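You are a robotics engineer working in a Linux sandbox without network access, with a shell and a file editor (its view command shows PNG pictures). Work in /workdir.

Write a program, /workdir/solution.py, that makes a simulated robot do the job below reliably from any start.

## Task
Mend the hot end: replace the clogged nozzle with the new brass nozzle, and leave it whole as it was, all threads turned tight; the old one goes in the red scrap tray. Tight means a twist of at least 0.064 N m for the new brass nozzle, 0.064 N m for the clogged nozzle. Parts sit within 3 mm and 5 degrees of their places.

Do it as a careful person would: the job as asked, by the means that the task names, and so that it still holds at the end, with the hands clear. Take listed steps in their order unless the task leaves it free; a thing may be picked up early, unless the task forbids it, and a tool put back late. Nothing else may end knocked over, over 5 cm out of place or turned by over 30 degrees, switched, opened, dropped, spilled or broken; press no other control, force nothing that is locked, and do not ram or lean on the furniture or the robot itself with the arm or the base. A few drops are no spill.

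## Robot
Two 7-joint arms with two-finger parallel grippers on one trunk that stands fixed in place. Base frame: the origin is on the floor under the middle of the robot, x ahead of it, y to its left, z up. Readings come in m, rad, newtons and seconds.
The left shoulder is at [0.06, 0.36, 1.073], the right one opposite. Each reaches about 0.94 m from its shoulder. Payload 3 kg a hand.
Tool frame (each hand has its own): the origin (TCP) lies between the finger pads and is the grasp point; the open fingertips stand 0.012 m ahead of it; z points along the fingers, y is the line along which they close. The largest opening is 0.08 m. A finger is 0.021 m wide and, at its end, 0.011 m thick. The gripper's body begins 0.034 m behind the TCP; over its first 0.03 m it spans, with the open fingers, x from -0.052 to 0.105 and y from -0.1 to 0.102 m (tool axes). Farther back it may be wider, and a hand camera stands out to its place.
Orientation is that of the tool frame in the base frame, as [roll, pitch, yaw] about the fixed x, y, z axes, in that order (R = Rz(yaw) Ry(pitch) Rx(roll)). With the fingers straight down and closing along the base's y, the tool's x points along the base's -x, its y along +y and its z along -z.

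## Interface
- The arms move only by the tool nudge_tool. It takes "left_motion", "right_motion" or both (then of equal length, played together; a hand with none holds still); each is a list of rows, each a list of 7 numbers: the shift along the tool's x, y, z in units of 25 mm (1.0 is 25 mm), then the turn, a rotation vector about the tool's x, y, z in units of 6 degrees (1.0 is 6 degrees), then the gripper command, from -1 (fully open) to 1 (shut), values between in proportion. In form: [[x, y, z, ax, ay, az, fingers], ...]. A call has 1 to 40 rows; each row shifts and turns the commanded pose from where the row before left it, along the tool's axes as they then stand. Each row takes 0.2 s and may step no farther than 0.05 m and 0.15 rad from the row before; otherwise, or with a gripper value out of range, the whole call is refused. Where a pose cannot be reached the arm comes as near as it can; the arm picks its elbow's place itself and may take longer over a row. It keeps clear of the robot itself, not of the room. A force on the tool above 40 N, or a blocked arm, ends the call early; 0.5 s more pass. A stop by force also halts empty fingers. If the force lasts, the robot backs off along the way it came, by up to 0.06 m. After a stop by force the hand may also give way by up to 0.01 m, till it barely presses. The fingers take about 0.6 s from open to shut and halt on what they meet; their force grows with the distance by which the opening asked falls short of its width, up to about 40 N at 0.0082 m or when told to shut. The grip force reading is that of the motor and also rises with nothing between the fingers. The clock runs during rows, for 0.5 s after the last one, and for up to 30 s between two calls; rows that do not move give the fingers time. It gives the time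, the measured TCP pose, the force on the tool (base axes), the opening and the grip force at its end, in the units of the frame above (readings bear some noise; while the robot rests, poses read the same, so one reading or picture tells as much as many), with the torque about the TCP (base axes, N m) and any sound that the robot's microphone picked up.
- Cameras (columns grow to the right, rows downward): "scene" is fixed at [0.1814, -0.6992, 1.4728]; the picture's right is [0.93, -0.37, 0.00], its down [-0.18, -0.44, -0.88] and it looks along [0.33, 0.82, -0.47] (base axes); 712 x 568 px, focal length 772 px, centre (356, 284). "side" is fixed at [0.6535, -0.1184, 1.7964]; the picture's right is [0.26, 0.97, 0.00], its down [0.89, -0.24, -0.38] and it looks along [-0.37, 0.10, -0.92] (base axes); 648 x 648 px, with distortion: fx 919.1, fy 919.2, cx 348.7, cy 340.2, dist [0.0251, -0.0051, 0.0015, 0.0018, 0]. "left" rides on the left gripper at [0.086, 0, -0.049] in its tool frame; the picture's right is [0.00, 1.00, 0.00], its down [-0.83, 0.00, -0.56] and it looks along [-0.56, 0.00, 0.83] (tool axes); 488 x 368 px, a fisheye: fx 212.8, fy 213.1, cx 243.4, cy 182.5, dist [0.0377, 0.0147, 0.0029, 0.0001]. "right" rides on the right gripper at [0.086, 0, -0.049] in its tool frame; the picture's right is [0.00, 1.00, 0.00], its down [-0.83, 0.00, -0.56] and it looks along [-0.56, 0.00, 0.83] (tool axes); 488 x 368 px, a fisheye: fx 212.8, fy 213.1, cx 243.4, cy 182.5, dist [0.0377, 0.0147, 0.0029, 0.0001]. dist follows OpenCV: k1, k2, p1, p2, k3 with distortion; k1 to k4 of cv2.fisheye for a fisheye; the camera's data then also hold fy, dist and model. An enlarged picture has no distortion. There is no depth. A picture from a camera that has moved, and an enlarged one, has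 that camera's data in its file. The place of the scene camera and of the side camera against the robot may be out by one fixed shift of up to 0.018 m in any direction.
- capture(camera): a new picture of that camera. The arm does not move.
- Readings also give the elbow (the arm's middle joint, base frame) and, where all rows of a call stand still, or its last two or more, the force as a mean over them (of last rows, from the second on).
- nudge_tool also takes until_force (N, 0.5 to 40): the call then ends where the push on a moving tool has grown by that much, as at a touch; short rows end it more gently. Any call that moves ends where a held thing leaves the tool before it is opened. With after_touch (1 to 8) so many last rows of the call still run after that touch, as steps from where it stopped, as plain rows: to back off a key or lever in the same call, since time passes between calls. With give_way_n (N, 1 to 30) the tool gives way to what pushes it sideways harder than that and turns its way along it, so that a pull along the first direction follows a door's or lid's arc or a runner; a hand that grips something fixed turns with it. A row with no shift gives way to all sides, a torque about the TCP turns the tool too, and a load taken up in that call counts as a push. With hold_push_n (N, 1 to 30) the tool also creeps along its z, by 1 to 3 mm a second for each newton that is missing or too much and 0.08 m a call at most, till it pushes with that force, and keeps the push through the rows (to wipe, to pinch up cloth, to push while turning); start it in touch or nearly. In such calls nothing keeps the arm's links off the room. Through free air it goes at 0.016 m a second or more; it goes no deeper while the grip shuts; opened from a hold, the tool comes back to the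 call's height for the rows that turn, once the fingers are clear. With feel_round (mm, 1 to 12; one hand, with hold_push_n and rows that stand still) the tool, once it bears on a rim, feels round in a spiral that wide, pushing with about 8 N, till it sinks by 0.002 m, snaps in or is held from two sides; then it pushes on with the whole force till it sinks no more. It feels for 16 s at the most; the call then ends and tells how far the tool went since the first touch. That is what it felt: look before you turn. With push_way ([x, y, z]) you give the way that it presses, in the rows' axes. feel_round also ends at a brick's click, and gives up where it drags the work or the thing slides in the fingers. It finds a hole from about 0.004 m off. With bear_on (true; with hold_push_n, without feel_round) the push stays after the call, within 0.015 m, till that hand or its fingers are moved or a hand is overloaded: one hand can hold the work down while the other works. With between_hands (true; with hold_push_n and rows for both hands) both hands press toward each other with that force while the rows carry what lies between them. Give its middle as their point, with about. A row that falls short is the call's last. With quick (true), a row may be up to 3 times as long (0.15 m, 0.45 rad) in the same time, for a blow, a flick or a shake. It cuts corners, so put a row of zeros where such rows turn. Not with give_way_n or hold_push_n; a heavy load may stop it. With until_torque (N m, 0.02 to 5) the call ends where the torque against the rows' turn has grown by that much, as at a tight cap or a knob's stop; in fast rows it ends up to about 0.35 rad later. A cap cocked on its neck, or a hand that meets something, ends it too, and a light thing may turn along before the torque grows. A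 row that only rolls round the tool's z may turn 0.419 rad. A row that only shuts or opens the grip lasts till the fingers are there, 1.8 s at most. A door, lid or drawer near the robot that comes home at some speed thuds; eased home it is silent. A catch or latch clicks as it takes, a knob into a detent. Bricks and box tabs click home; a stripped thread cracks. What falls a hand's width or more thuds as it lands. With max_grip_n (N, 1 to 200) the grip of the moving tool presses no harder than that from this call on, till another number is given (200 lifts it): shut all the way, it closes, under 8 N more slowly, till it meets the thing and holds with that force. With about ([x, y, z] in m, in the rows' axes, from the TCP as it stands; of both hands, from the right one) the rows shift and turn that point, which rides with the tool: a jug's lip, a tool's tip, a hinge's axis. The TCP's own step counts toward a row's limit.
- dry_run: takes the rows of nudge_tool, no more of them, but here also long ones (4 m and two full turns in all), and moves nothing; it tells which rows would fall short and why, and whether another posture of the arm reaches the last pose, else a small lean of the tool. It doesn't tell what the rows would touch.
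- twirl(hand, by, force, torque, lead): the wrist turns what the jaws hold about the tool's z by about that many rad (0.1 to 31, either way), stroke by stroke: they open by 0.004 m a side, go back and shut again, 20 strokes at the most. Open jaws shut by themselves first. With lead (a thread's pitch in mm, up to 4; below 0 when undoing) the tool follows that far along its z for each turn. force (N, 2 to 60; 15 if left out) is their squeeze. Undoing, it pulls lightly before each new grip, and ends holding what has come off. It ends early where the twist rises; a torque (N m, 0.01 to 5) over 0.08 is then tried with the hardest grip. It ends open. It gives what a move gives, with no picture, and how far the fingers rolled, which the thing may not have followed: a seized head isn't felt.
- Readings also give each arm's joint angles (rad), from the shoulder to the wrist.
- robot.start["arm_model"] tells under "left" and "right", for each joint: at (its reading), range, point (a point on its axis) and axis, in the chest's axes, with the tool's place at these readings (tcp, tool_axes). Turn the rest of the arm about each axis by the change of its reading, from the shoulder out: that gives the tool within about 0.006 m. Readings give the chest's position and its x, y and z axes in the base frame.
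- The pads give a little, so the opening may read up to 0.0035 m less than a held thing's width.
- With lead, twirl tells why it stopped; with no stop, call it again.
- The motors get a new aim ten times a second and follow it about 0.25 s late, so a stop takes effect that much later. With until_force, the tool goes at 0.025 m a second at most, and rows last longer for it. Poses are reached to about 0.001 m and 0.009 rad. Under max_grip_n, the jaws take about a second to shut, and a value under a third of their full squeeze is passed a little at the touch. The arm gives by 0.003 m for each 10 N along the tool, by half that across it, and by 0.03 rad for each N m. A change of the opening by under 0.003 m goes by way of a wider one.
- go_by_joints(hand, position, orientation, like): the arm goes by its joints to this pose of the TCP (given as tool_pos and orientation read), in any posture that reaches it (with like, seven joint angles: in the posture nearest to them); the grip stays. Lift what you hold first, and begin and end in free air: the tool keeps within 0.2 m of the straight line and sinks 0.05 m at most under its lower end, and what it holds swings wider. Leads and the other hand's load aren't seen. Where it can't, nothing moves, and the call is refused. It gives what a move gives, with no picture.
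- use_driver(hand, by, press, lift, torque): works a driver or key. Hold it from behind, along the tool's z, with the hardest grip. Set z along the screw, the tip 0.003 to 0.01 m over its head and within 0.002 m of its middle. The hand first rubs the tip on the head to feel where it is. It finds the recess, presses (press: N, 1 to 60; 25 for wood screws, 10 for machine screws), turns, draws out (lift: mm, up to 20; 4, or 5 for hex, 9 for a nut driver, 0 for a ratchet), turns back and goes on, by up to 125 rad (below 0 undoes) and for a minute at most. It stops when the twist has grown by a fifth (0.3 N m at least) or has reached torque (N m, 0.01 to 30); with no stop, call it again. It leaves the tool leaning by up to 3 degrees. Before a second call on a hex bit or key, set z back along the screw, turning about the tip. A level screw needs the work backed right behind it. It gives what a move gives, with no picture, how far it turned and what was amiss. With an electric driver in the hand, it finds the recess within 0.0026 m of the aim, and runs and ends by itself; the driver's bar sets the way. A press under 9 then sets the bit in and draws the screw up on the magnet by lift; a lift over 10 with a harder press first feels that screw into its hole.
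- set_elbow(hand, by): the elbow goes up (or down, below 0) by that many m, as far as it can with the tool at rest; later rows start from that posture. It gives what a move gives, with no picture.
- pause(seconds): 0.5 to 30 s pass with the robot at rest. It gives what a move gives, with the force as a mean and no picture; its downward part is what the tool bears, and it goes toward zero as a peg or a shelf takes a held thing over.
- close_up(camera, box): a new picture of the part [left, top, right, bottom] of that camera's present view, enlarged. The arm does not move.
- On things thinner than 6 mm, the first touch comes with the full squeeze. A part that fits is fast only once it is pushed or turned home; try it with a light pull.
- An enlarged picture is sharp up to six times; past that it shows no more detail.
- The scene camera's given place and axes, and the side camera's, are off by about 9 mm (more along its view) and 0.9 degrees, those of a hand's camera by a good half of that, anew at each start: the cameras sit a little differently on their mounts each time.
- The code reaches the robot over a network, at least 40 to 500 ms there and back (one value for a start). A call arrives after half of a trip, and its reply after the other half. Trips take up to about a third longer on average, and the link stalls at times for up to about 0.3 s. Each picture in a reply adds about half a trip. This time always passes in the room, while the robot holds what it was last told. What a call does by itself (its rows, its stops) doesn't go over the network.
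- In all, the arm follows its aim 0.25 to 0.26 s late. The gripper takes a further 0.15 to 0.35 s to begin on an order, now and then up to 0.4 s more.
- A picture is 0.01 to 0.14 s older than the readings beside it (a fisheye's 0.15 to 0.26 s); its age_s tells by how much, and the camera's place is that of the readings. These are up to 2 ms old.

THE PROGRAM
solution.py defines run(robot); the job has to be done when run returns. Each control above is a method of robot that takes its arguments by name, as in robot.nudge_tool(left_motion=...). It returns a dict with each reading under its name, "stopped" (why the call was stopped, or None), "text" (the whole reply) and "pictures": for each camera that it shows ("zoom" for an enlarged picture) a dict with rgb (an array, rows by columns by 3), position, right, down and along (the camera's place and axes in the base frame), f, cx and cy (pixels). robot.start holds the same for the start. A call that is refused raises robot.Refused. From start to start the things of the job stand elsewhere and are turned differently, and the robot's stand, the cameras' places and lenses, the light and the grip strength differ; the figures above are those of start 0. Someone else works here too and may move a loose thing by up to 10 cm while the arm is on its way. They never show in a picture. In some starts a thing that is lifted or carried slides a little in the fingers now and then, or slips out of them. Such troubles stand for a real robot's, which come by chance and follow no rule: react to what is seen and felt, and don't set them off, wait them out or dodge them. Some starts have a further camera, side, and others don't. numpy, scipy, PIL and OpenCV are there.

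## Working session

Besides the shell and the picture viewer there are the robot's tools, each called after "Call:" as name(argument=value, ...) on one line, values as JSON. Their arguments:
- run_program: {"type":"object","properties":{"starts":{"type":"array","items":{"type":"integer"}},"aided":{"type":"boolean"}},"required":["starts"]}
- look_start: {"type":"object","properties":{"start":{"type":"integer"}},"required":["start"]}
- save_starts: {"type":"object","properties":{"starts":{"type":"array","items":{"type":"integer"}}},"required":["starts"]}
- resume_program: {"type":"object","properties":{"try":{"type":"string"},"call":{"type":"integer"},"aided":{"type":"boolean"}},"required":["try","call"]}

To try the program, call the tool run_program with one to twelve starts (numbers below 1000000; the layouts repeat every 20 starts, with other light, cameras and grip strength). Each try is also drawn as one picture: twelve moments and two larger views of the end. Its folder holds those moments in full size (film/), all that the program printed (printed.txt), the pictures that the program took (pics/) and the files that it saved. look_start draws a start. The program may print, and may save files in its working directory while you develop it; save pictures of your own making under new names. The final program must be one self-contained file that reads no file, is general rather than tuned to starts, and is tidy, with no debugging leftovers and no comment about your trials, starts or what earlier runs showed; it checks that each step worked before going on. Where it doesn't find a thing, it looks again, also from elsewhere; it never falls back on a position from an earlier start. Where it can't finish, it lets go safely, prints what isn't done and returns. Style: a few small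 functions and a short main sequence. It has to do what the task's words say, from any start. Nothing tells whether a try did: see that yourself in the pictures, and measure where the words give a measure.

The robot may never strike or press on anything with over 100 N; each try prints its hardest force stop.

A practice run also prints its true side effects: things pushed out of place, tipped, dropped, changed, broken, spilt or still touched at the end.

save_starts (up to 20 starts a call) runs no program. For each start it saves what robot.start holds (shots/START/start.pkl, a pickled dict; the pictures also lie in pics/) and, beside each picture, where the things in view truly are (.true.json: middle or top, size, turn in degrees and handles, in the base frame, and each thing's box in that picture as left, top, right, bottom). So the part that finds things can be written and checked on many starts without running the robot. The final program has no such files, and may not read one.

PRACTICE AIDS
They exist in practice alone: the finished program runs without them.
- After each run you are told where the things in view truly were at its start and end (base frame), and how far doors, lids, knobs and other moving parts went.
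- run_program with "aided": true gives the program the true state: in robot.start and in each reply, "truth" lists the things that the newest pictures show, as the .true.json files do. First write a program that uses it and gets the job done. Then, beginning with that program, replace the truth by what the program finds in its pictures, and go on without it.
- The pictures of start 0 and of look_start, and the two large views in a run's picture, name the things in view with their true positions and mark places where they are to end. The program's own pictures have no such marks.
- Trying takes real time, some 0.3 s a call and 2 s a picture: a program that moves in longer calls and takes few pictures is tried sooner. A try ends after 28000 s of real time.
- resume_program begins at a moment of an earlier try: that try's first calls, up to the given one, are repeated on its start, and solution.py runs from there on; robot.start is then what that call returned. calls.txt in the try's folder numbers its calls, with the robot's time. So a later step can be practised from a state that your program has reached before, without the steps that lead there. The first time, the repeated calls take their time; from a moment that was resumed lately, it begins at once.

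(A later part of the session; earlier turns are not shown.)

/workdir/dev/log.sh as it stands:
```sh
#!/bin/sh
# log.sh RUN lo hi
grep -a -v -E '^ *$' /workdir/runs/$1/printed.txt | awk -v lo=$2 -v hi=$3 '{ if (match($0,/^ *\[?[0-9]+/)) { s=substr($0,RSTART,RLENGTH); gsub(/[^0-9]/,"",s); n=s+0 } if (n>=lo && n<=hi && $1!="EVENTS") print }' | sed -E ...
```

Call:
run_program(starts=[127,92,56,33,70,81], aided=true)

```text
start 127: the program ran to its end; ended at 954 s after 393 calls; force stops 0; side effects: none; picture: runs/048_start127/film.png
truly, at the start (base frame, m): new brass nozzle middle [0.252, 0.036, 0.913], turned -136.0 degrees; silicone sock middle [0.335, 0.06, 0.972], turned -90.0 degrees; clogged nozzle middle [0.335, 0.06, 0.976], turned -90.0 degrees; scrap top [0.335, -0.09, 0.904], turned -90.0 degrees; sanding block middle [0.535, 0.265, 0.914], turned -18.0 degrees; sponge middle [0.56, 0.375, 0.916]; printed box cover middle [0.54, 0.14, 0.907], turned -99.0 degrees; printed test pin middle [0.67, 0.235, 0.925], turned -90.0 degrees; nozzle holder middle [0.325, 0.195, 0.907], turned -90.0 degrees; filament end middle [0.5, 0.435, 0.901], turned -90.0 degrees; printed fit gauge middle [0.7, 0.3, 0.914], turned -70.0 degrees; peeled brim middle [0.635, 0.126, 0.9], turned 40.0 degrees; bed glue tin middle [0.72, 0.41, 0.91], turned -114.0 degrees; spare build plate middle [0.59, 0.54, 0.902], turned -83.0 degrees; red scrap tray middle [0.335, -0.09, 0.911], turned -90.0 degrees; sample tray middle [0.76, -0.04, 0.914], turned -90.0 degrees
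truly, at the end (base frame, m): new brass nozzle middle [0.335, 0.06, 0.976], turned -100.0 degrees; silicone sock middle [0.335, 0.06, 0.972], turned -90.0 degrees; clogged nozzle middle [0.338, -0.104, 0.911], turned -178.0 degrees; scrap top [0.336, -0.098, 0.904], turned -91.0 degrees; spare build plate middle [0.59, 0.54, 0.902], turned -83.0 degrees; sponge middle [0.56, 0.375, 0.916]
                                                                                                                                                                                                                                                                                                                                                                                                                                                                                                                                                                                                                                                                                                                                                                                                                                                                                                                                                                                                                                                                                                                                                                                                                                                                                                                                                                                                                                                                                                                                                                                                                                                                                                                                                                                                                                                                                                                                                                                                                                                                                 
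EVENTS 53:Setback: test drop of silicone sock ; 78:Setback: test drop of clogged nozzle ; 104:Setback: something is in the way of the clogged nozzle ; 131:Setback: something is in the way of the clogged nozzle ; 163:Setback: something is in the way of the clogged nozzle ; 221:Setback: test drop of new brass nozzle ; 244:Setback: the new brass nozzle has to be taken anew ; 330:Setback: test drop of silicone sock ; 358:Setback: the silicone sock has to be taken anew ; 393:The hot end is mended.

start 92: the program ran to its end; ended at 809 s after 432 calls; force stops 0; side effects: he sock on the floor; picture: runs/048_start92/film.png
truly, at the start (base frame, m): new brass nozzle middle [0.219, 0.017, 0.913], turned -179.0 degrees; silicone sock middle [0.285, -0.04, 0.972], turned -90.0 degrees; clogged nozzle middle [0.285, -0.04, 0.976], turned -90.0 degrees; scrap top [0.368, -0.026, 0.904], turned 74.0 degrees; printed test pin middle [0.62, 0.135, 0.925], turned -90.0 degrees; printed fit gauge middle [0.65, 0.2, 0.914], turned -70.0 degrees; sanding block middle [0.485, 0.165, 0.914], turned -18.0 degrees; sponge middle [0.51, 0.275, 0.916]; peeled brim middle [0.585, 0.026, 0.9], turned 40.0 degrees; printed box cover middle [0.49, 0.04, 0.907], turned -99.0 degrees; bed glue tin middle [0.67, 0.31, 0.91], turned -114.0 degrees; soaking tub middle [0.76, 0.08, 0.938], turned -90.0 degrees; glue tin lid middle [0.74, 0.25, 0.904], turned -90.0 degrees; filament end middle [0.45, 0.335, 0.901], turned -90.0 degrees; felt dauber middle [0.685, 0.4, 0.935], turned -90.0 degrees; sample tray middle [0.71, -0.14, 0.914], turned -90.0 degrees
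truly, at the end (base frame, m): new brass nozzle middle [0.285, -0.04, 0.976], turned 141.0 degrees; silicone sock middle [0.459, -0.237, 0.013], turned 169.0 degrees; clogged nozzle middle [0.377, -0.029, 0.911], turned 5.0 degrees; scrap top [0.374, -0.026, 0.904], turned 75.0 degrees; spare build plate middle [0.54, 0.44, 0.902], turned -83.0 degrees
                                                                                                                                                                                                                                                                                                                                                                                                                                                                                                                                                                                                                                                                                                                                                                                                                                                                                                                                                                                                                                                                                                                                                                                                                                                                                                                                                                                                                                                                                                                       
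EVENTS 55:Setback: test drop of silicone sock ; 79:Setback: test drop of clogged nozzle ; 111:Setback: something is in the way of the clogged nozzle ; 175:Setback: test drop of new brass nozzle ; 249:Setback: test drop of silicone sock ; 262:Setback: the silicone sock is nowhere to be seen ; 275:Setback: the silicone sock is nowhere to be seen ; 288:Setback: the silicone sock is nowhere to be seen ; 301:Setback: the silicone sock is nowhere to be seen ; 314:Setback: the silicone sock is nowhere to be seen ; 328:Setback: the silicone sock is nowhere to be seen ; 341:Setback: the silicone sock is nowhere to be seen ; 354:Setback: the silicone sock is nowhere to be seen ; 367:Setback: the silicone sock is nowhere to be seen ; 380:Setback: the silicone sock is nowhere to be seen ; 393:Setback: the silicone sock is nowhere to be seen ; 405:Setback: the silicone sock is nowhere to be seen ; 417:Setback: the silicone sock is nowhere to be seen ; 430:Setback: the silicone sock is nowhere to be seen ; 432:Not done: put sock back

start 56: the program ran to its end; ended at 1088 s after 554 calls; force stops 0; side effects: none; picture: runs/048_start56/film.png
truly, at the start (base frame, m): new brass nozzle middle [0.534, 0.048, 0.913], turned -37.0 degrees; silicone sock middle [0.485, -0.04, 0.972], turned -90.0 degrees; clogged nozzle middle [0.485, -0.04, 0.976], turned -90.0 degrees; scrap top [0.554, -0.1, 0.904], turned -108.0 degrees; sanding block middle [0.685, 0.165, 0.914], turned -18.0 degrees; sponge middle [0.71, 0.275, 0.916]; nozzle holder middle [0.475, 0.095, 0.907], turned -90.0 degrees; red scrap tray middle [0.554, -0.1, 0.911], turned -108.0 degrees; printed box cover middle [0.69, 0.04, 0.907], turned -99.0 degrees; printed test pin middle [0.82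, 0.135, 0.925], turned -90.0 degrees; printed fit gauge middle [0.85, 0.2, 0.914], turned -70.0 degrees; peeled brim middle [0.785, 0.026, 0.9], turned 40.0 degrees; spare build plate middle [0.74, 0.44, 0.902], turned -83.0 degrees; bed glue tin middle [0.87, 0.31, 0.91], turned -114.0 degrees; felt dauber middle [0.885, 0.4, 0.935], turned -90.0 degrees
truly, at the end (base frame, m): new brass nozzle middle [0.491, -0.011, 0.913], turned -52.0 degrees; silicone sock middle [0.484, -0.109, 0.913], turned -27.0 degrees; clogged nozzle middle [0.494, -0.091, 0.909], turned -131.0 degrees; scrap top [0.555, -0.101, 0.904], turned -107.0 degrees
                                                                                                                                                                                                                                                                                                                                                                                                                                                                                                                                                                                                                       
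EVENTS 50:Setback: test drop of silicone sock ; 78:Setback: test drop of clogged nozzle ; 106:Setback: something is in the way of the clogged nozzle ; 118:Setback: the clogged nozzle is not where it was ; 133:Setback: two views of the clogged nozzle disagree ; 161:Setback: something is in the way of the clogged nozzle ; 173:Setback: the clogged nozzle is not where it was ; 184:Setback: the clogged nozzle is not where it was ; 213:Setback: something is in the way of the clogged nozzle ; 235:Setback: the clogged nozzle has moved ; 247:Setback: the clogged nozzle is not where it was ; 276:Setback: something is in the way of the clogged nozzle ; 307:Setback: something is in the way of the clogged nozzle ; 319:Setback: the clogged nozzle is not where it was ; 340:Setback: the clogged nozzle has moved ; 369:Setback: something is in the way of the clogged nozzle ; 392:Setback: test drop of new brass nozzle ; 401:Setback: the hand finds no room around the new brass nozzle ; 410:Setback: the hand finds no room around the new brass nozzle ; 419:Setback: the hand finds no room around the new brass nozzle ; 428:Setback: the hand finds no room around the new brass nozzle ; 455:Setback: something is in the way of the new brass nozzle ; 465:Setback: the hand finds no room around the new brass nozzle ; 474:Setback: the hand finds no room around the new brass nozzle ; 483:Setback: the hand finds no room around the new brass nozzle ; 506:Setback: something is in the way of the new brass nozzle ; 516:Setback: the hand finds no room around the new brass nozzle ; 525:Setback: the hand finds no room around the new brass nozzle ; 534:Setback: the hand finds no room around the new brass nozzle ; 543:Setback: the hand finds no room around the new brass nozzle ; 552:Setback: the hand finds no room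 around the new brass nozzle ; 554:Not done: scrap old nozzle, screw in new nozzle, put sock back

start 33: the program ran to its end; ended at 1974 s after 470 calls; force stops 0; side effects: he clogged was dropped, not set down; picture: runs/048_start33/film.png
truly, at the start (base frame, m): new brass nozzle middle [0.425, -0.107, 0.913], turned -151.0 degrees; silicone sock middle [0.335, -0.09, 0.972], turned -90.0 degrees; clogged nozzle middle [0.335, -0.09, 0.976], turned -90.0 degrees; scrap top [0.412, 0.012, 0.904], turned 100.0 degrees; printed test pin middle [0.67, 0.085, 0.925], turned -90.0 degrees; printed fit gauge middle [0.7, 0.15, 0.914], turned -70.0 degrees; sponge middle [0.56, 0.225, 0.916]; sanding block middle [0.535, 0.115, 0.914], turned -18.0 degrees; bed glue tin middle [0.72, 0.26, 0.91], turned -114.0 degrees; glue tin lid middle [0.79, 0.2, 0.904], turned -90.0 degrees; peeled brim middle [0.635, -0.024, 0.9], turned 40.0 degrees; soaking tub middle [0.81, 0.03, 0.938], turned -90.0 degrees; printed box cover middle [0.54, -0.01, 0.907], turned -99.0 degrees; felt dauber middle [0.735, 0.35, 0.935], turned -90.0 degrees; filament end middle [0.5, 0.285, 0.901], turned -90.0 degrees; spare build plate middle [0.59, 0.39, 0.902], turned -83.0 degrees
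truly, at the end (base frame, m): new brass nozzle middle [0.335, -0.09, 0.976], turned -73.0 degrees; silicone sock middle [0.335, -0.09, 0.972], turned 0.0 degrees; clogged nozzle middle [0.403, -0.024, 0.911], turned -157.0 degrees; scrap top [0.412, 0.009, 0.904], turned 101.0 degrees
                                                                                                                                                                                                                                                                                                                                                                                                                                                                                                                                                                                                                                                                                                                                                                                                                                                                                                                                                                                                                                                                                                                                                                                                                                                                                                                                                                                                                                                                                                                                                                                                                                                                                                                                                                                                                                       
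EVENTS 48:Setback: test drop of silicone sock ; 57:Setback: the silicone sock is for the other arm to reach ; 104:Setback: test drop of clogged nozzle ; 133:Setback: test drop of new brass nozzle ; 210:Setback: the new nozzle does not come tight ; 274:Setback: the new brass nozzle is not where it was ; 279:Setback: the new brass nozzle is for the other arm to reach ; 302:Setback: the fingers missed the new brass nozzle ; 325:Setback: the fingers missed the new brass nozzle ; 351:Setback: the new brass nozzle has to be taken anew ; 408:Setback: the silicone sock is for the other arm to reach ; 431:Setback: test drop of silicone sock ; 438:Setback: the silicone sock is for the other arm to reach ; 470:The hot end is mended.

start 70: the program ran to its end; ended at 1389 s after 603 calls; force stops 0; side effects: none; picture: runs/048_start70/film.png
truly, at the start (base frame, m): new brass nozzle middle [0.239, 0.089, 0.913], turned 162.0 degrees; silicone sock middle [0.335, 0.06, 0.972], turned -90.0 degrees; clogged nozzle middle [0.335, 0.06, 0.976], turned -90.0 degrees; scrap top [0.41, 0.143, 0.904], turned 105.0 degrees; sanding block middle [0.535, 0.265, 0.914], turned -18.0 degrees; sponge middle [0.56, 0.375, 0.916]; red scrap tray middle [0.41, 0.143, 0.911], turned 105.0 degrees; nozzle holder middle [0.325, 0.195, 0.907], turned -90.0 degrees; printed box cover middle [0.54, 0.14, 0.907], turned -99.0 degrees; filament end middle [0.5, 0.435, 0.901], turned -90.0 degrees; printed test pin middle [0.67, 0.235, 0.925], turned -90.0 degrees; peeled brim middle [0.635, 0.126, 0.9], turned 40.0 degrees; printed fit gauge middle [0.7, 0.3, 0.914], turned -70.0 degrees; bed glue tin middle [0.72, 0.41, 0.91], turned -114.0 degrees; spare build plate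 middle [0.59, 0.54, 0.902], turned -83.0 degrees
truly, at the end (base frame, m): new brass nozzle middle [0.335, 0.06, 0.976], turned 55.0 degrees; silicone sock middle [0.335, 0.06, 0.972], turned 0.0 degrees; clogged nozzle middle [0.417, 0.145, 0.911], turned 74.0 degrees; scrap top [0.41, 0.143, 0.904], turned 105.0 degrees; filament end middle [0.5, 0.435, 0.901], turned -90.0 degrees; spare build plate middle [0.59, 0.54, 0.902], turned -83.0 degrees; sponge middle [0.56, 0.375, 0.916]
                                                                                                                                                                                                                                                                                                                                                                                                                                                                                                                                                                                                                                                                                                                                                                                                                                                                                                                                                                                                                                                                                                                                                                                                                                                                                                                                                                                                                                                                                         
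EVENTS 56:Setback: test drop of silicone sock ; 80:Setback: test drop of clogged nozzle ; 101:Setback: the clogged nozzle has moved ; 128:Setback: something is in the way of the clogged nozzle ; 158:Setback: something is in the way of the clogged nozzle ; 186:Setback: something is in the way of the clogged nozzle ; 215:Setback: something is in the way of the clogged nozzle ; 274:Setback: the new brass nozzle has moved ; 300:Setback: test drop of new brass nozzle ; 326:Setback: the new brass nozzle has to be taken anew ; 353:Setback: the new brass nozzle has to be taken anew ; 381:Setback: the new brass nozzle has to be taken anew ; 406:Setback: the new brass nozzle has to be taken anew ; 436:Setback: the new brass nozzle has to be taken anew ; 461:Setback: the new brass nozzle has to be taken anew ; 485:Setback: it found no way there; nothing moved ; 488:Setback: stopped in row 33 (right hand): the arm was blocked; the comm ; 495:Setback: the new brass nozzle has to be taken anew ; 569:Setback: test drop of silicone sock ; 602:The hot end is mended.

start 81: the program ran to its end; ended at 754 s after 259 calls; force stops 0; side effects: he clogged was dropped, not set down; picture: runs/048_start81/film.png
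truly, at the start (base frame, m): new brass nozzle middle [0.274, 0.036, 0.913], turned -84.0 degrees; silicone sock middle [0.335, 0.06, 0.972], turned -90.0 degrees; clogged nozzle middle [0.335, 0.06, 0.976], turned -90.0 degrees; scrap top [0.335, -0.09, 0.904], turned -90.0 degrees; sanding block middle [0.535, 0.265, 0.914], turned -18.0 degrees; sponge middle [0.56, 0.375, 0.916]; printed test pin middle [0.67, 0.235, 0.925], turned -90.0 degrees; printed box cover middle [0.54, 0.14, 0.907], turned -99.0 degrees; printed fit gauge middle [0.7, 0.3, 0.914], turned -70.0 degrees; filament end middle [0.499, 0.435, 0.901], turned -90.0 degrees; peeled brim middle [0.635, 0.126, 0.9], turned 40.0 degrees; red scrap tray middle [0.335, -0.09, 0.911], turned -90.0 degrees; nozzle holder middle [0.325, 0.195, 0.907], turned -90.0 degrees; bed glue tin middle [0.72, 0.41, 0.91], turned -114.0 degrees; soaking tub middle [0.81, 0.18, 0.938], turned -90.0 degrees; spare build plate middle [0.59, 0.54, 0.902], turned -83.0 degrees
truly, at the end (base frame, m): new brass nozzle middle [0.335, 0.06, 0.976], turned 100.0 degrees; silicone sock middle [0.335, 0.06, 0.972], turned -90.0 degrees; clogged nozzle middle [0.333, -0.1, 0.911], turned 0.0 degrees; scrap top [0.335, -0.093, 0.904], turned -90.0 degrees; spare build plate middle [0.59, 0.54, 0.902], turned -83.0 degrees; sponge middle [0.56, 0.375, 0.916]
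                                                                                                                                                                                                                                                                                                                                                                                                                                                                                                                                                                                                                                                                                                                                                                                                                                                                                                                                                                                                                                                                                                                                                                                                                                                                                                                                                                                                                                                                                                                                                                                                                                                                                                                                                                                                                                                                                                                                                                                                                                                                                                                                                                                                                                                            
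EVENTS 55:Setback: test drop of silicone sock ; 83:Setback: test drop of clogged nozzle ; 111:Setback: test drop of new brass nozzle ; 120:Setback: the hand finds no room around the new brass nozzle ; 147:Setback: the new brass nozzle has to be taken anew ; 219:Setback: test drop of silicone sock ; 259:The hot end is mended.
```

```bash
cd /workdir; dev/log.sh 048_start70 300 383 150 | grep -v "^ *\[[0-9]*\] fit\|rest1" | awk 'NR<=75'; echo ...; dev/log.sh 048_start70 478 492 330
```

```text
300 693.1 [ 0.3511 -0.0041 1.0253] yaw 5 lean 6 w 0.0404 g200 heard: thud
DROPPED new brass nozzle 0.5346128128839822 0.11598001484685316
Setback: test drop of new brass nozzle
301 695.2 [ 0.3503 -0.004 1.1497] yaw 0 lean 0 w 0.0404 
304 700.2 [ 0.3519 -0.0043 1.0127] yaw 20 lean 0 w 0.0404 
307 704.9 [ 0.3509 -0.0033 1.0124] yaw 101 lean -0 w 0.0404 
 [309] rest2 new brass nozzle q 0.86 [ 0.3506 -0.0039 0.9072] tilt 90 head 110 yaw 110.2 err [-0.4 0.1 0.2] (true tilt 90 yaw -160.0)
311 711.2 [ 0.3509 -0.0032 1.0125] yaw 101 lean -0 w 0.0263 g200 
312 713.3 [ 0.3502 -0.0039 1.015 ] yaw 110 lean -20 w 0.0263 
314 715.4 [ 0.3508 -0.0035 0.9471] yaw 111 lean -20 w 0.0263 
316 718.2 [ 0.3503 -0.0046 0.917 ] yaw 110 lean -20 w 0.0263 {'until_force': 3} 
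317 719.7 [ 0.3507 -0.0036 0.9172] yaw 111 lean -20 w 0.0263 
319 722.5 [ 0.3506 -0.0036 0.9171] yaw 111 lean -20 w 0.0127 g30 
321 725.6 [ 0.3511 -0.0041 1.0164] yaw 111 lean -20 w 0.0127 hold [3.7 0. 9.2] true [3.1 0. 8.9] tilt 90 
322 727.6 [ 0.4348 -0.0441 1.0173] yaw 90 lean -20 w 0.0127 hold [3.7 0. 9.2] true [ 3.1 -0.2 8.8] tilt 90 
324 729.9 [ 0.4345 -0.0438 0.9437] yaw 90 lean -20 w 0.0127 hold [3.7 0. 9.2] true [ 3.5 -0.5 9. ] tilt 90 
325 732.3 [ 0.4347 -0.0446 0.9165] yaw 90 lean -20 w 0.0126 {'until_force': 3} hold [3.7 0. 9.2] true [ 3.6 -0.3 8.8] tilt 90 stopped in row 4 (right 
326 734.1 [ 0.4348 -0.0446 0.9165] yaw 90 lean -20 w 0.0247 g200 
Setback: the new brass nozzle has to be taken anew
327 736.6 [ 0.4351 -0.0447 1.0148] yaw 90 lean -20 w 0.0247 
328 741.0 [ 0.4342 -0.0447 1.1501] yaw 0 lean -0 w 0.0247 
331 747.6 [ 0.4354 -0.0458 1.0128] yaw 77 lean -0 w 0.0247 
334 752.3 [ 0.4369 -0.0443 1.0125] yaw 158 lean 0 w 0.0247 
 [336] rest2 new brass nozzle q 0.75 [ 0.4356 -0.0448 0.9069] tilt 91 head 90 yaw 90.4 err [-0.4 0.2 -0.1] (true tilt 90 yaw 180.0)
338 759.9 [ 0.4369 -0.0444 1.0126] yaw 158 lean 0 w 0.0253 g200 
339 763.2 [ 0.4355 -0.044 1.0113] yaw 90 lean 0 w 0.0253 
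340 764.9 [ 0.4358 -0.0451 0.9437] yaw 91 lean 0 w 0.0253 
342 767.7 [ 0.4343 -0.0444 0.9144] yaw 90 lean 0 w 0.0253 {'until_force': 3} 
343 769.1 [ 0.4363 -0.045 0.9135] yaw 90 lean -0 w 0.0253 
344 770.7 [ 0.4362 -0.045 0.9147] yaw 90 lean -0 w 0.0253 
345 772.2 [ 0.4354 -0.0448 0.9136] yaw 91 lean -0 w 0.0253 
347 775.0 [ 0.4355 -0.0448 0.9136] yaw 91 lean -0 w 0.0127 g30 
349 778.1 [ 0.4344 -0.0453 1.0135] yaw 91 lean -0 w 0.0127 hold [-0. -0. 6.7] true [0.7 0.4 6.5] tilt 90 
350 780.2 [0.4694 0.0556 1.0131] yaw 90 lean -0 w 0.0127 hold [-0. -0. 6.7] true [ 0.6 -0.6 6.1] tilt 90 
351 782.1 [0.4708 0.0556 0.9408] yaw 90 lean 0 w 0.0127 hold [-0. -0. 6.7] true [ 0.6 -0.2 6.8] tilt 90 
352 784.5 [0.4699 0.0555 0.9135] yaw 90 lean 0 w 0.0127 {'until_force': 3} hold [-0. -0. 6.7] true [ 0.5 -0.1 6.5] tilt 90 stopped in row 4 (right han
353 786.2 [0.4699 0.0555 0.9135] yaw 90 lean 0 w 0.0248 g200 
Setback: the new brass nozzle has to be taken anew
354 788.7 [0.4699 0.0555 1.0119] yaw 90 lean 0 w 0.0248 
355 792.6 [0.4697 0.0559 1.1491] yaw 0 lean -0 w 0.0248 
358 801.4 [0.4702 0.0556 1.0127] yaw 151 lean 0 w 0.0248 
361 806.1 [0.4705 0.0554 1.0128] yaw -128 lean 0 w 0.0248 
 [363] rest2 new brass nozzle q 0.78 [0.4696 0.0552 0.9065] tilt 88 head 89 yaw 89.5 err [-0.4 0.2 -0.5] (true tilt 90 yaw 180.0)
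364 dry right hand would fall short: (row 20: joint 1, 7 at its end (1 is at the shoulder); short by 0.006 m and 0.297 rad; another posture of the a
365 dry right hand would fall short: (row 20: joint 1, 7 at its end (1 is at the shoulder); short by 0.004 m and 0.227 rad; another posture of the a
366 dry right hand would fall short: (row 20: joint 1, 7 at its end (1 is at the shoulder); short by 0.004 m and 0.14 rad; another posture of the ar
368 814.4 [0.4705 0.0554 1.0129] yaw -128 lean 0 w 0.0255 g200 
369 819.7 [0.4703 0.0556 1.0123] yaw 89 lean 0 w 0.0255 
370 821.5 [0.47 0.0549 0.9442] yaw 89 lean -0 w 0.0255 
372 824.3 [0.4694 0.055 0.9124] yaw 88 lean 0 w 0.0255 {'until_force': 3} 
373 825.8 [0.4695 0.055 0.9136] yaw 89 lean 0 w 0.0255 
375 828.6 [0.4697 0.0557 0.9137] yaw 89 lean 0 w 0.0126 g30 
377 831.7 [0.4689 0.0551 1.0135] yaw 89 lean 0 w 0.0126 hold [0.5 0. 7.2] true [ 1.1 -0.1 6.5] tilt 90 
378 833.7 [ 0.4351 -0.0446 1.0146] yaw 90 lean -0 w 0.0126 hold [0.5 0. 7.2] true [0.4 0.1 6.6] tilt 90 
379 835.6 [ 0.4358 -0.0435 0.9399] yaw 90 lean -0 w 0.0126 hold [0.5 0. 7.2] true [ 0.5 -0.2 6.9] tilt 90 
380 837.9 [ 0.4345 -0.0444 0.9133] yaw 90 lean -0 w 0.0126 {'until_force': 3} hold [0.5 0. 7.2] true [0.6 0.5 6.3] tilt 90 stopped in row 4 (right han
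381 839.8 [ 0.4345 -0.0443 0.9133] yaw 90 lean -0 w 0.0244 g200 
Setback: the new brass nozzle has to be taken anew
382 842.4 [ 0.4341 -0.0445 1.0121] yaw 90 lean -0 w 0.0244 
383 846.3 [ 0.4336 -0.044 1.1494] yaw 0 lean -0 w 0.0244 
...
478 1027.0 [0.4658 0.04 0.9136] yaw -107 lean 0 w 0.0257 
 [479] fit new brass nozzle q 0.57 [0.4642 0.0348 0.9065] tilt 87 head 73 yaw -105.7 err [-0.8 -0.2 -0.5] (true tilt 90 yaw 165.0)
480 1029.9 [0.4658 0.04 0.9134] yaw -107 lean 0 w 0.0128 g30 
481 dry right hand would fall short: (row 10: joint 1 at its end (1 is at the shoulder); short by 0.009 m and 0.175 rad; another posture of the arm 
483 1034.2 [0.4653 0.0423 1.0995] yaw -107 lean -0 w 0.0128 hold [-5.2 0. 7. ] true [-5.4 0.3 6.5] tilt 90 
484 1038.4 [0.3348 0.0541 1.0987] yaw -90 lean 87 w 0.0128 hold [-5.2 0. 7. ] true [-5.4 0.1 6.2] tilt 3 
485 1040.2 [0.3353 0.0538 1.1994] yaw -90 lean 87 w 0.0128 hold [-5.2 0. 7. ] true [-5.1 -0.4 6.4] tilt 3 
Setback: it found no way there; nothing moved
486 dry right hand would fall short: (row 3: joint 2, 5 at its end (1 is at the shoulder); short by 0.016 m and 0.122 rad; another posture of the ar
488 1049.4 [0.339 0.0589 1.1153] yaw 48 lean 87 w 0.0128 hold [-5.2 0. 7. ] true [-4.9 -0.4 6.6] tilt 4 right hand out of reach, approached as far as the arm can: row 32 (row 32: joint 2, 6 at its end (1 is at the shoulder); short by 0.002 m and 0.07 rad) | the right forearm leant on something, up to 17 N | stopped in row 33 (ri
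Setback: stopped in row 33 (right hand): the arm was blocked; the commanded pose is now the measured one
489 dry right hand would fall short: (row 1: joint 2, 6 at its end (1 is at the shoulder); short by 0.022 m and 0.14 rad; another posture of the arm
490 dry right hand would fall short: (row 1: joint 2, 6 at its end (1 is at the shoulder); short by 0.013 m and 0.14 rad; another posture of the arm
492 1056.2 [ 0.4366 -0.049 1.0991] yaw 105 lean 0 w 0.0128 hold [-5.2 0. 7. ] true [-5.3 0.3 6.1] tilt 90 the right forearm leant on something, up to 14 N
```

```bash
cd /workdir; dev/log.sh 048_start33 133 300 200 | grep -E "Setback|twirl|feel_round|until_force|rest2|fit new|DROP" | cut -c1-230 | awk 'NR<=48'
```

```text
DROPPED new brass nozzle 0.11140112647717917 0.09876967974767475
Setback: test drop of new brass nozzle
 [142] rest2 new brass nozzle q 0.70 [ 0.3784 -0.0966 0.9087] tilt 0 head 0 yaw -0.0 err [ 0.4 0.4 -1.3] (true tilt 180 yaw -56.0)
 [148] fit new brass nozzle q 0.94 [ 0.3781 -0.0972 0.9087] tilt 0 head 0 yaw -0.0 err [ 0.1 -0.2 -1.3] (true tilt 180 yaw -56.0)
149 406.4 [ 0.3782 -0.0968 0.9189] yaw -15 lean 40 w 0.0255 {'until_force': 3} 
 [150] fit new brass nozzle q 0.94 [ 0.3782 -0.0971 0.9087] tilt 0 head 0 yaw -0.0 err [ 0.2 -0.1 -1.3] (true tilt 180 yaw -56.0)
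 [156] fit new brass nozzle q 0.48 [ 0.3353 -0.0905 1.0152] tilt 0 head 105 yaw 30.1 err [ 1.3 0.5 -4.8] (true tilt 178 yaw -24.0)
157 416.8 [ 0.3353 -0.0899 0.9996] yaw 15 lean 40 w 0.0128 {'until_force': 3} hold [-7.9 0. 8.6] true [-4. -0. 5.3] tilt 178 
158 423.3 [ 0.3356 -0.0902 0.9871] yaw 15 lean 40 w 0.0128 {'hold_push_n': 5, 'feel_round': 3} hold [-7.9 0. 8.6] true [-4.2 0.3 5.8] tilt 179 the right tool went since the first touch: [0.0001, -0.00
 [164] fit new brass nozzle q 0.66 [ 0.3354 -0.0902 0.9798] tilt 0 head 0 yaw -0.1 err [ 0.4 -0.2 -0.2] (true tilt 177 yaw -24.0)
167 501.9 twirl [ 0.3355 -0.0896 0.9915] yaw -49 lean -0 w 0.0217 {'by': 31, 'force': 25, 'lead': 1.0, 'torque': 0.13} fingers rolled: 17.977 | strokes: 7
 [171] fit new brass nozzle q 0.52 [ 0.3362 -0.0903 0.9799] tilt 0 head 0 yaw -0.1 err [ 0.2 -0.3 -0.1] (true tilt 173 yaw 32.0)
173 576.2 twirl [ 0.3349 -0.0903 0.9907] yaw -99 lean -0 w 0.0214 {'by': 31, 'force': 25, 'lead': 1.0, 'torque': 0.13} fingers rolled: 18.85 | strokes: 7
 [177] fit new brass nozzle q 0.68 [ 0.3356 -0.0902 0.979 ] tilt 0 head 0 yaw -0.1 err [ 0.6 0.8 -1. ] (true tilt 175 yaw 31.0)
180 653.1 twirl [ 0.3351 -0.0904 0.9897] yaw -99 lean -0 w 0.0208 {'by': 31, 'force': 25, 'lead': 1.0, 'torque': 0.13} fingers rolled: 18.85 | strokes: 7
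 [184] fit new brass nozzle q 0.67 [ 0.3357 -0.0902 0.9792] tilt 0 head 0 yaw -0.1 err [ 0.7 0.8 -0.8] (true tilt 175 yaw 29.0)
187 730.0 twirl [ 0.3351 -0.0898 0.9902] yaw -99 lean -0 w 0.0216 {'by': 31, 'force': 25, 'lead': 1.0, 'torque': 0.11} fingers rolled: 18.85 | strokes: 7
 [191] fit new brass nozzle q 0.68 [ 0.3354 -0.0902 0.9798] tilt 0 head 0 yaw -0.1 err [ 0.4 0.8 -0.2] (true tilt 176 yaw 31.0)
193 804.5 twirl [ 0.3349 -0.0902 0.9911] yaw -99 lean -1 w 0.0211 {'by': 31, 'force': 25, 'lead': 1.0, 'torque': 0.1} fingers rolled: 18.85 | strokes: 7
 [197] fit new brass nozzle q 0.67 [ 0.3353 -0.0901 0.9792] tilt 0 head 0 yaw -0.1 err [ 0.3 0.9 -0.8] (true tilt 175 yaw 30.0)
200 881.8 twirl [ 0.335 -0.0905 0.9895] yaw -99 lean -0 w 0.0218 {'by': 31, 'force': 25, 'lead': 1.0, 'torque': 0.09} fingers rolled: 18.85 | strokes: 7
 [204] fit new brass nozzle q 0.67 [ 0.3356 -0.0902 0.979 ] tilt 0 head 0 yaw -0.1 err [ 0.6 0.8 -1. ] (true tilt 174 yaw 30.0)
206 958.8 twirl [ 0.3351 -0.0895 0.9891] yaw -99 lean -0 w 0.0217 {'by': 31, 'force': 25, 'lead': 1.0, 'torque': 0.09} fingers rolled: 18.85 | strokes: 7
 [210] fit new brass nozzle q 0.65 [ 0.3356 -0.0902 0.9787] tilt 0 head 0 yaw -0.1 err [ 0.6 0.8 -1.3] (true tilt 174 yaw 30.0)
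Setback: the new nozzle does not come tight
 [219] rest2 new brass nozzle q 0.56 [ 0.3355 -0.0905 0.9792] tilt 0 head 0 yaw -0.0 err [ 0.5 0.5 -0.8] (true tilt 174 yaw 30.0)
 [222] fit new brass nozzle q 0.68 [ 0.3355 -0.0902 0.9785] tilt 0 head 0 yaw -0.1 err [ 0.5 0.8 -1.5] (true tilt 174 yaw 30.0)
225 1057.3 twirl [ 0.335 -0.09 0.9904] yaw -99 lean -0 w 0.0215 {'by': 31, 'force': 25, 'lead': 1.0, 'torque': 0.13} fingers rolled: 18.85 | strokes: 7
 [229] fit new brass nozzle q 0.66 [ 0.3358 -0.0902 0.9783] tilt 0 head 0 yaw -0.1 err [ 0.8 0.8 -1.7] (true tilt 172 yaw 30.0)
233 1136.4 twirl [ 0.3344 -0.0895 0.9883] yaw -99 lean -0 w 0.0219 {'by': 31, 'force': 25, 'lead': 1.0, 'torque': 0.13} fingers rolled: 18.85 | strokes: 7
 [237] fit new brass nozzle q 0.64 [ 0.3354 -0.0901 0.9782] tilt 0 head 0 yaw -0.1 err [ 0.4 0.9 -1.8] (true tilt 172 yaw 30.0)
240 1213.2 twirl [ 0.3346 -0.0907 0.989 ] yaw -99 lean -0 w 0.0216 {'by': 31, 'force': 25, 'lead': 1.0, 'torque': 0.13} fingers rolled: 18.85 | strokes: 7
 [244] fit new brass nozzle q 0.66 [ 0.3355 -0.0902 0.9788] tilt 0 head 0 yaw -0.1 err [ 0.5 0.8 -1.2] (true tilt 173 yaw 29.0)
246 1289.1 twirl [ 0.335 -0.0903 0.9894] yaw -99 lean -0 w 0.0215 {'by': 31, 'force': 25, 'lead': 1.0, 'torque': 0.11} fingers rolled: 18.85 | strokes: 7
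 [250] fit new brass nozzle q 0.64 [ 0.3356 -0.0902 0.9787] tilt 0 head 0 yaw -0.1 err [ 0.6 0.8 -1.3] (true tilt 172 yaw 31.0)
255 1369.1 twirl [ 0.3353 -0.0904 0.9901] yaw -99 lean -1 w 0.0217 {'by': 31, 'force': 25, 'lead': 1.0, 'torque': 0.1} fingers rolled: 18.85 | strokes: 7
 [259] fit new brass nozzle q 0.59 [ 0.336 -0.0903 0.9778] tilt 0 head 0 yaw -0.1 err [ 1. 0.7 -2.2] (true tilt 170 yaw 29.0)
264 1449.2 twirl [ 0.3343 -0.0901 0.9899] yaw -99 lean -0 w 0.0216 {'by': 31, 'force': 25, 'lead': 1.0, 'torque': 0.09} fingers rolled: 18.85 | strokes: 7
 [268] fit new brass nozzle q 0.43 [ 0.3356 -0.0903 0.9747] tilt 0 head 0 yaw -0.1 err [ 0.6 2.7 -5.3] (true tilt 158 yaw 40.0)
270 1492.9 twirl [ 0.3348 -0.0896 0.9835] yaw 81 lean 0 w 0.0 {'by': 31, 'force': 25, 'lead': 1.0, 'torque': 0.09} fingers rolled: 6.283 | strokes: 3 | stopped: the grip shut on nothing
Setback: the new brass nozzle is not where it was
Setback: the new brass nozzle is for the other arm to reach
 [288] rest2 new brass nozzle q 0.82 [ 0.3028 -0.1614 0.9072] tilt 88 head -112 yaw -112.2 err [ 0.8 -0.4 0.2] (true tilt 90 yaw 157.0)
 [294] fit new brass nozzle q 0.40 [ 0.3027 -0.161 0.9075] tilt 88 head -112 yaw 65.5 err [ 0.7 -0. 0.5] (true tilt 90 yaw 157.0)
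295 1549.4 [ 0.2999 -0.1677 0.9254] yaw 68 lean -10 w 0.0256 {'until_force': 3} left hand out of reach, approached as far as the arm can: row 3 (row 3: the arm would meet the other arm; short by 0.01 
 [300] fit new brass nozzle q 0.40 [ 0.303 -0.161 0.9077] tilt 88 head -112 yaw 65.5 err [1. 0. 0.7] (true tilt 90 yaw 157.0)
```

```bash
cd /workdir; for r in 048_start127:78:190 048_start70:101:240; do IFS=: read a b c <<<"$r"; echo == $a; dev/log.sh $a $b $c 150 | grep -E "Setback|until_force|rest2|g30" | cut -c1-135; done
```

```text
== 048_start127
Setback: test drop of clogged nozzle
 [93] rest2 clogged nozzle q 0.55 [ 0.3458 -0.027 0.9055] tilt 135 head -74 yaw -90.0 err [ 0.8 -1. -3.5] (true tilt 128 yaw 52.0)
 99 256.7 [ 0.3449 -0.0268 0.9346] yaw 106 lean -10 w 0.0262 {'until_force': 3} stopped in row 2 (left hand): the force on the tool cha
102 261.2 [ 0.3464 -0.0275 0.92 ] yaw 106 lean -10 w 0.0186 {'until_force': 3} stopped in row 3 (left hand): the force on the tool chan
Setback: something is in the way of the clogged nozzle
 [120] rest2 clogged nozzle q 0.47 [ 0.3466 -0.0279 0.9068] tilt 69 head 98 yaw 94.6 err [ 1.6 -1.9 -2.2] (true tilt 128 yaw 52.0)
126 296.0 [ 0.3462 -0.028 0.9352] yaw 68 lean -10 w 0.0293 {'until_force': 3} stopped in row 2 (left hand): the force on the tool chang
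129 300.5 [ 0.3479 -0.0281 0.9202] yaw 68 lean -10 w 0.0212 {'until_force': 3} stopped in row 3 (left hand): the force on the tool chan
Setback: something is in the way of the clogged nozzle
 [147] rest2 clogged nozzle q 0.70 [ 0.354 -0.0193 0.9053] tilt 86 head -82 yaw -82.2 err [ 1. -0.3 -1.7] (true tilt 90 yaw -171.0)
155 339.7 [ 0.3541 -0.0203 0.9218] yaw 143 lean -20 w 0.0333 {'until_force': 3} stopped in row 4 (left hand): the force on the tool cha
159 344.8 [ 0.355 -0.0194 0.9221] yaw 143 lean -20 w 0.0254 {'until_force': 3} stopped in row 2 (left hand): the force on the tool chan
Setback: something is in the way of the clogged nozzle
 [179] rest2 clogged nozzle q 0.56 [ 0.3547 -0.0196 0.9072] tilt 84 head -75 yaw -74.5 err [ 1.7 -0.6 0.2] (true tilt 90 yaw -171.0)
186 391.3 [ 0.3546 -0.0199 0.9169] yaw -75 lean 30 w 0.0254 {'until_force': 3} 
188 393.3 [ 0.3546 -0.0199 0.917 ] yaw -75 lean 30 w 0.0127 g30 
== 048_start70
Setback: the clogged nozzle has moved
 [117] rest2 clogged nozzle q 0.40 [0.3322 0.1391 0.9094] tilt 111 head -173 yaw -167.1 err [2.2 0.1 0.4] (true tilt 128 yaw 134.0)
123 346.5 [0.3312 0.1394 0.927 ] yaw -113 lean 0 w 0.0347 {'until_force': 3} stopped in row 3 (right hand): the force on the tool chang
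126 351.2 [0.3322 0.1391 0.927 ] yaw -113 lean 0 w 0.028 {'until_force': 3} stopped in row 2 (right hand): the force on the tool change
Setback: something is in the way of the clogged nozzle
 [144] rest2 clogged nozzle q 0.39 [0.3326 0.1382 0.9085] tilt 99 head 170 yaw 169.4 err [ 2.6 -0.8 -0.5] (true tilt 128 yaw 134.0)
151 406.1 [0.3321 0.1388 0.9309] yaw 35 lean 40 w 0.0328 {'until_force': 3} stopped in row 3 (right hand): the force on the tool change
155 412.6 [0.3334 0.1382 0.9308] yaw 35 lean 40 w 0.0256 {'until_force': 3} stopped in row 2 (right hand): the force on the tool change
Setback: something is in the way of the clogged nozzle
 [174] rest2 clogged nozzle q 0.54 [0.3308 0.139 0.909 ] tilt 131 head -164 yaw -165.1 err [ 0.8 -0. -0. ] (true tilt 128 yaw 134.0)
181 462.7 [0.3317 0.139 0.9253] yaw 136 lean 40 w 0.0319 {'until_force': 3} stopped in row 3 (right hand): the force on the tool change
184 467.3 [0.3306 0.1395 0.9293] yaw 136 lean 40 w 0.0246 {'until_force': 3} stopped in row 2 (right hand): the force on the tool chang
Setback: something is in the way of the clogged nozzle
 [202] rest2 clogged nozzle q 0.41 [0.3325 0.1391 0.9095] tilt 111 head -173 yaw -159.9 err [2.5 0.1 0.5] (true tilt 128 yaw 134.0)
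209 515.5 [0.3322 0.1387 0.9298] yaw -113 lean -20 w 0.0346 {'until_force': 3} stopped in row 3 (right hand): the force on the tool cha
212 520.3 [0.3335 0.1393 0.9297] yaw -113 lean -20 w 0.0279 {'until_force': 3} stopped in row 2 (right hand): the force on the tool cha
Setback: something is in the way of the clogged nozzle
 [231] rest2 clogged nozzle q 0.38 [0.3326 0.1384 0.9089] tilt 100 head 172 yaw 172.0 err [ 2.6 -0.6 -0.1] (true tilt 128 yaw 134.0)
238 581.9 [0.3335 0.1385 0.9179] yaw -68 lean -0 w 0.0366 {'until_force': 3} stopped in row 3 (right hand): the force on the tool chang
```

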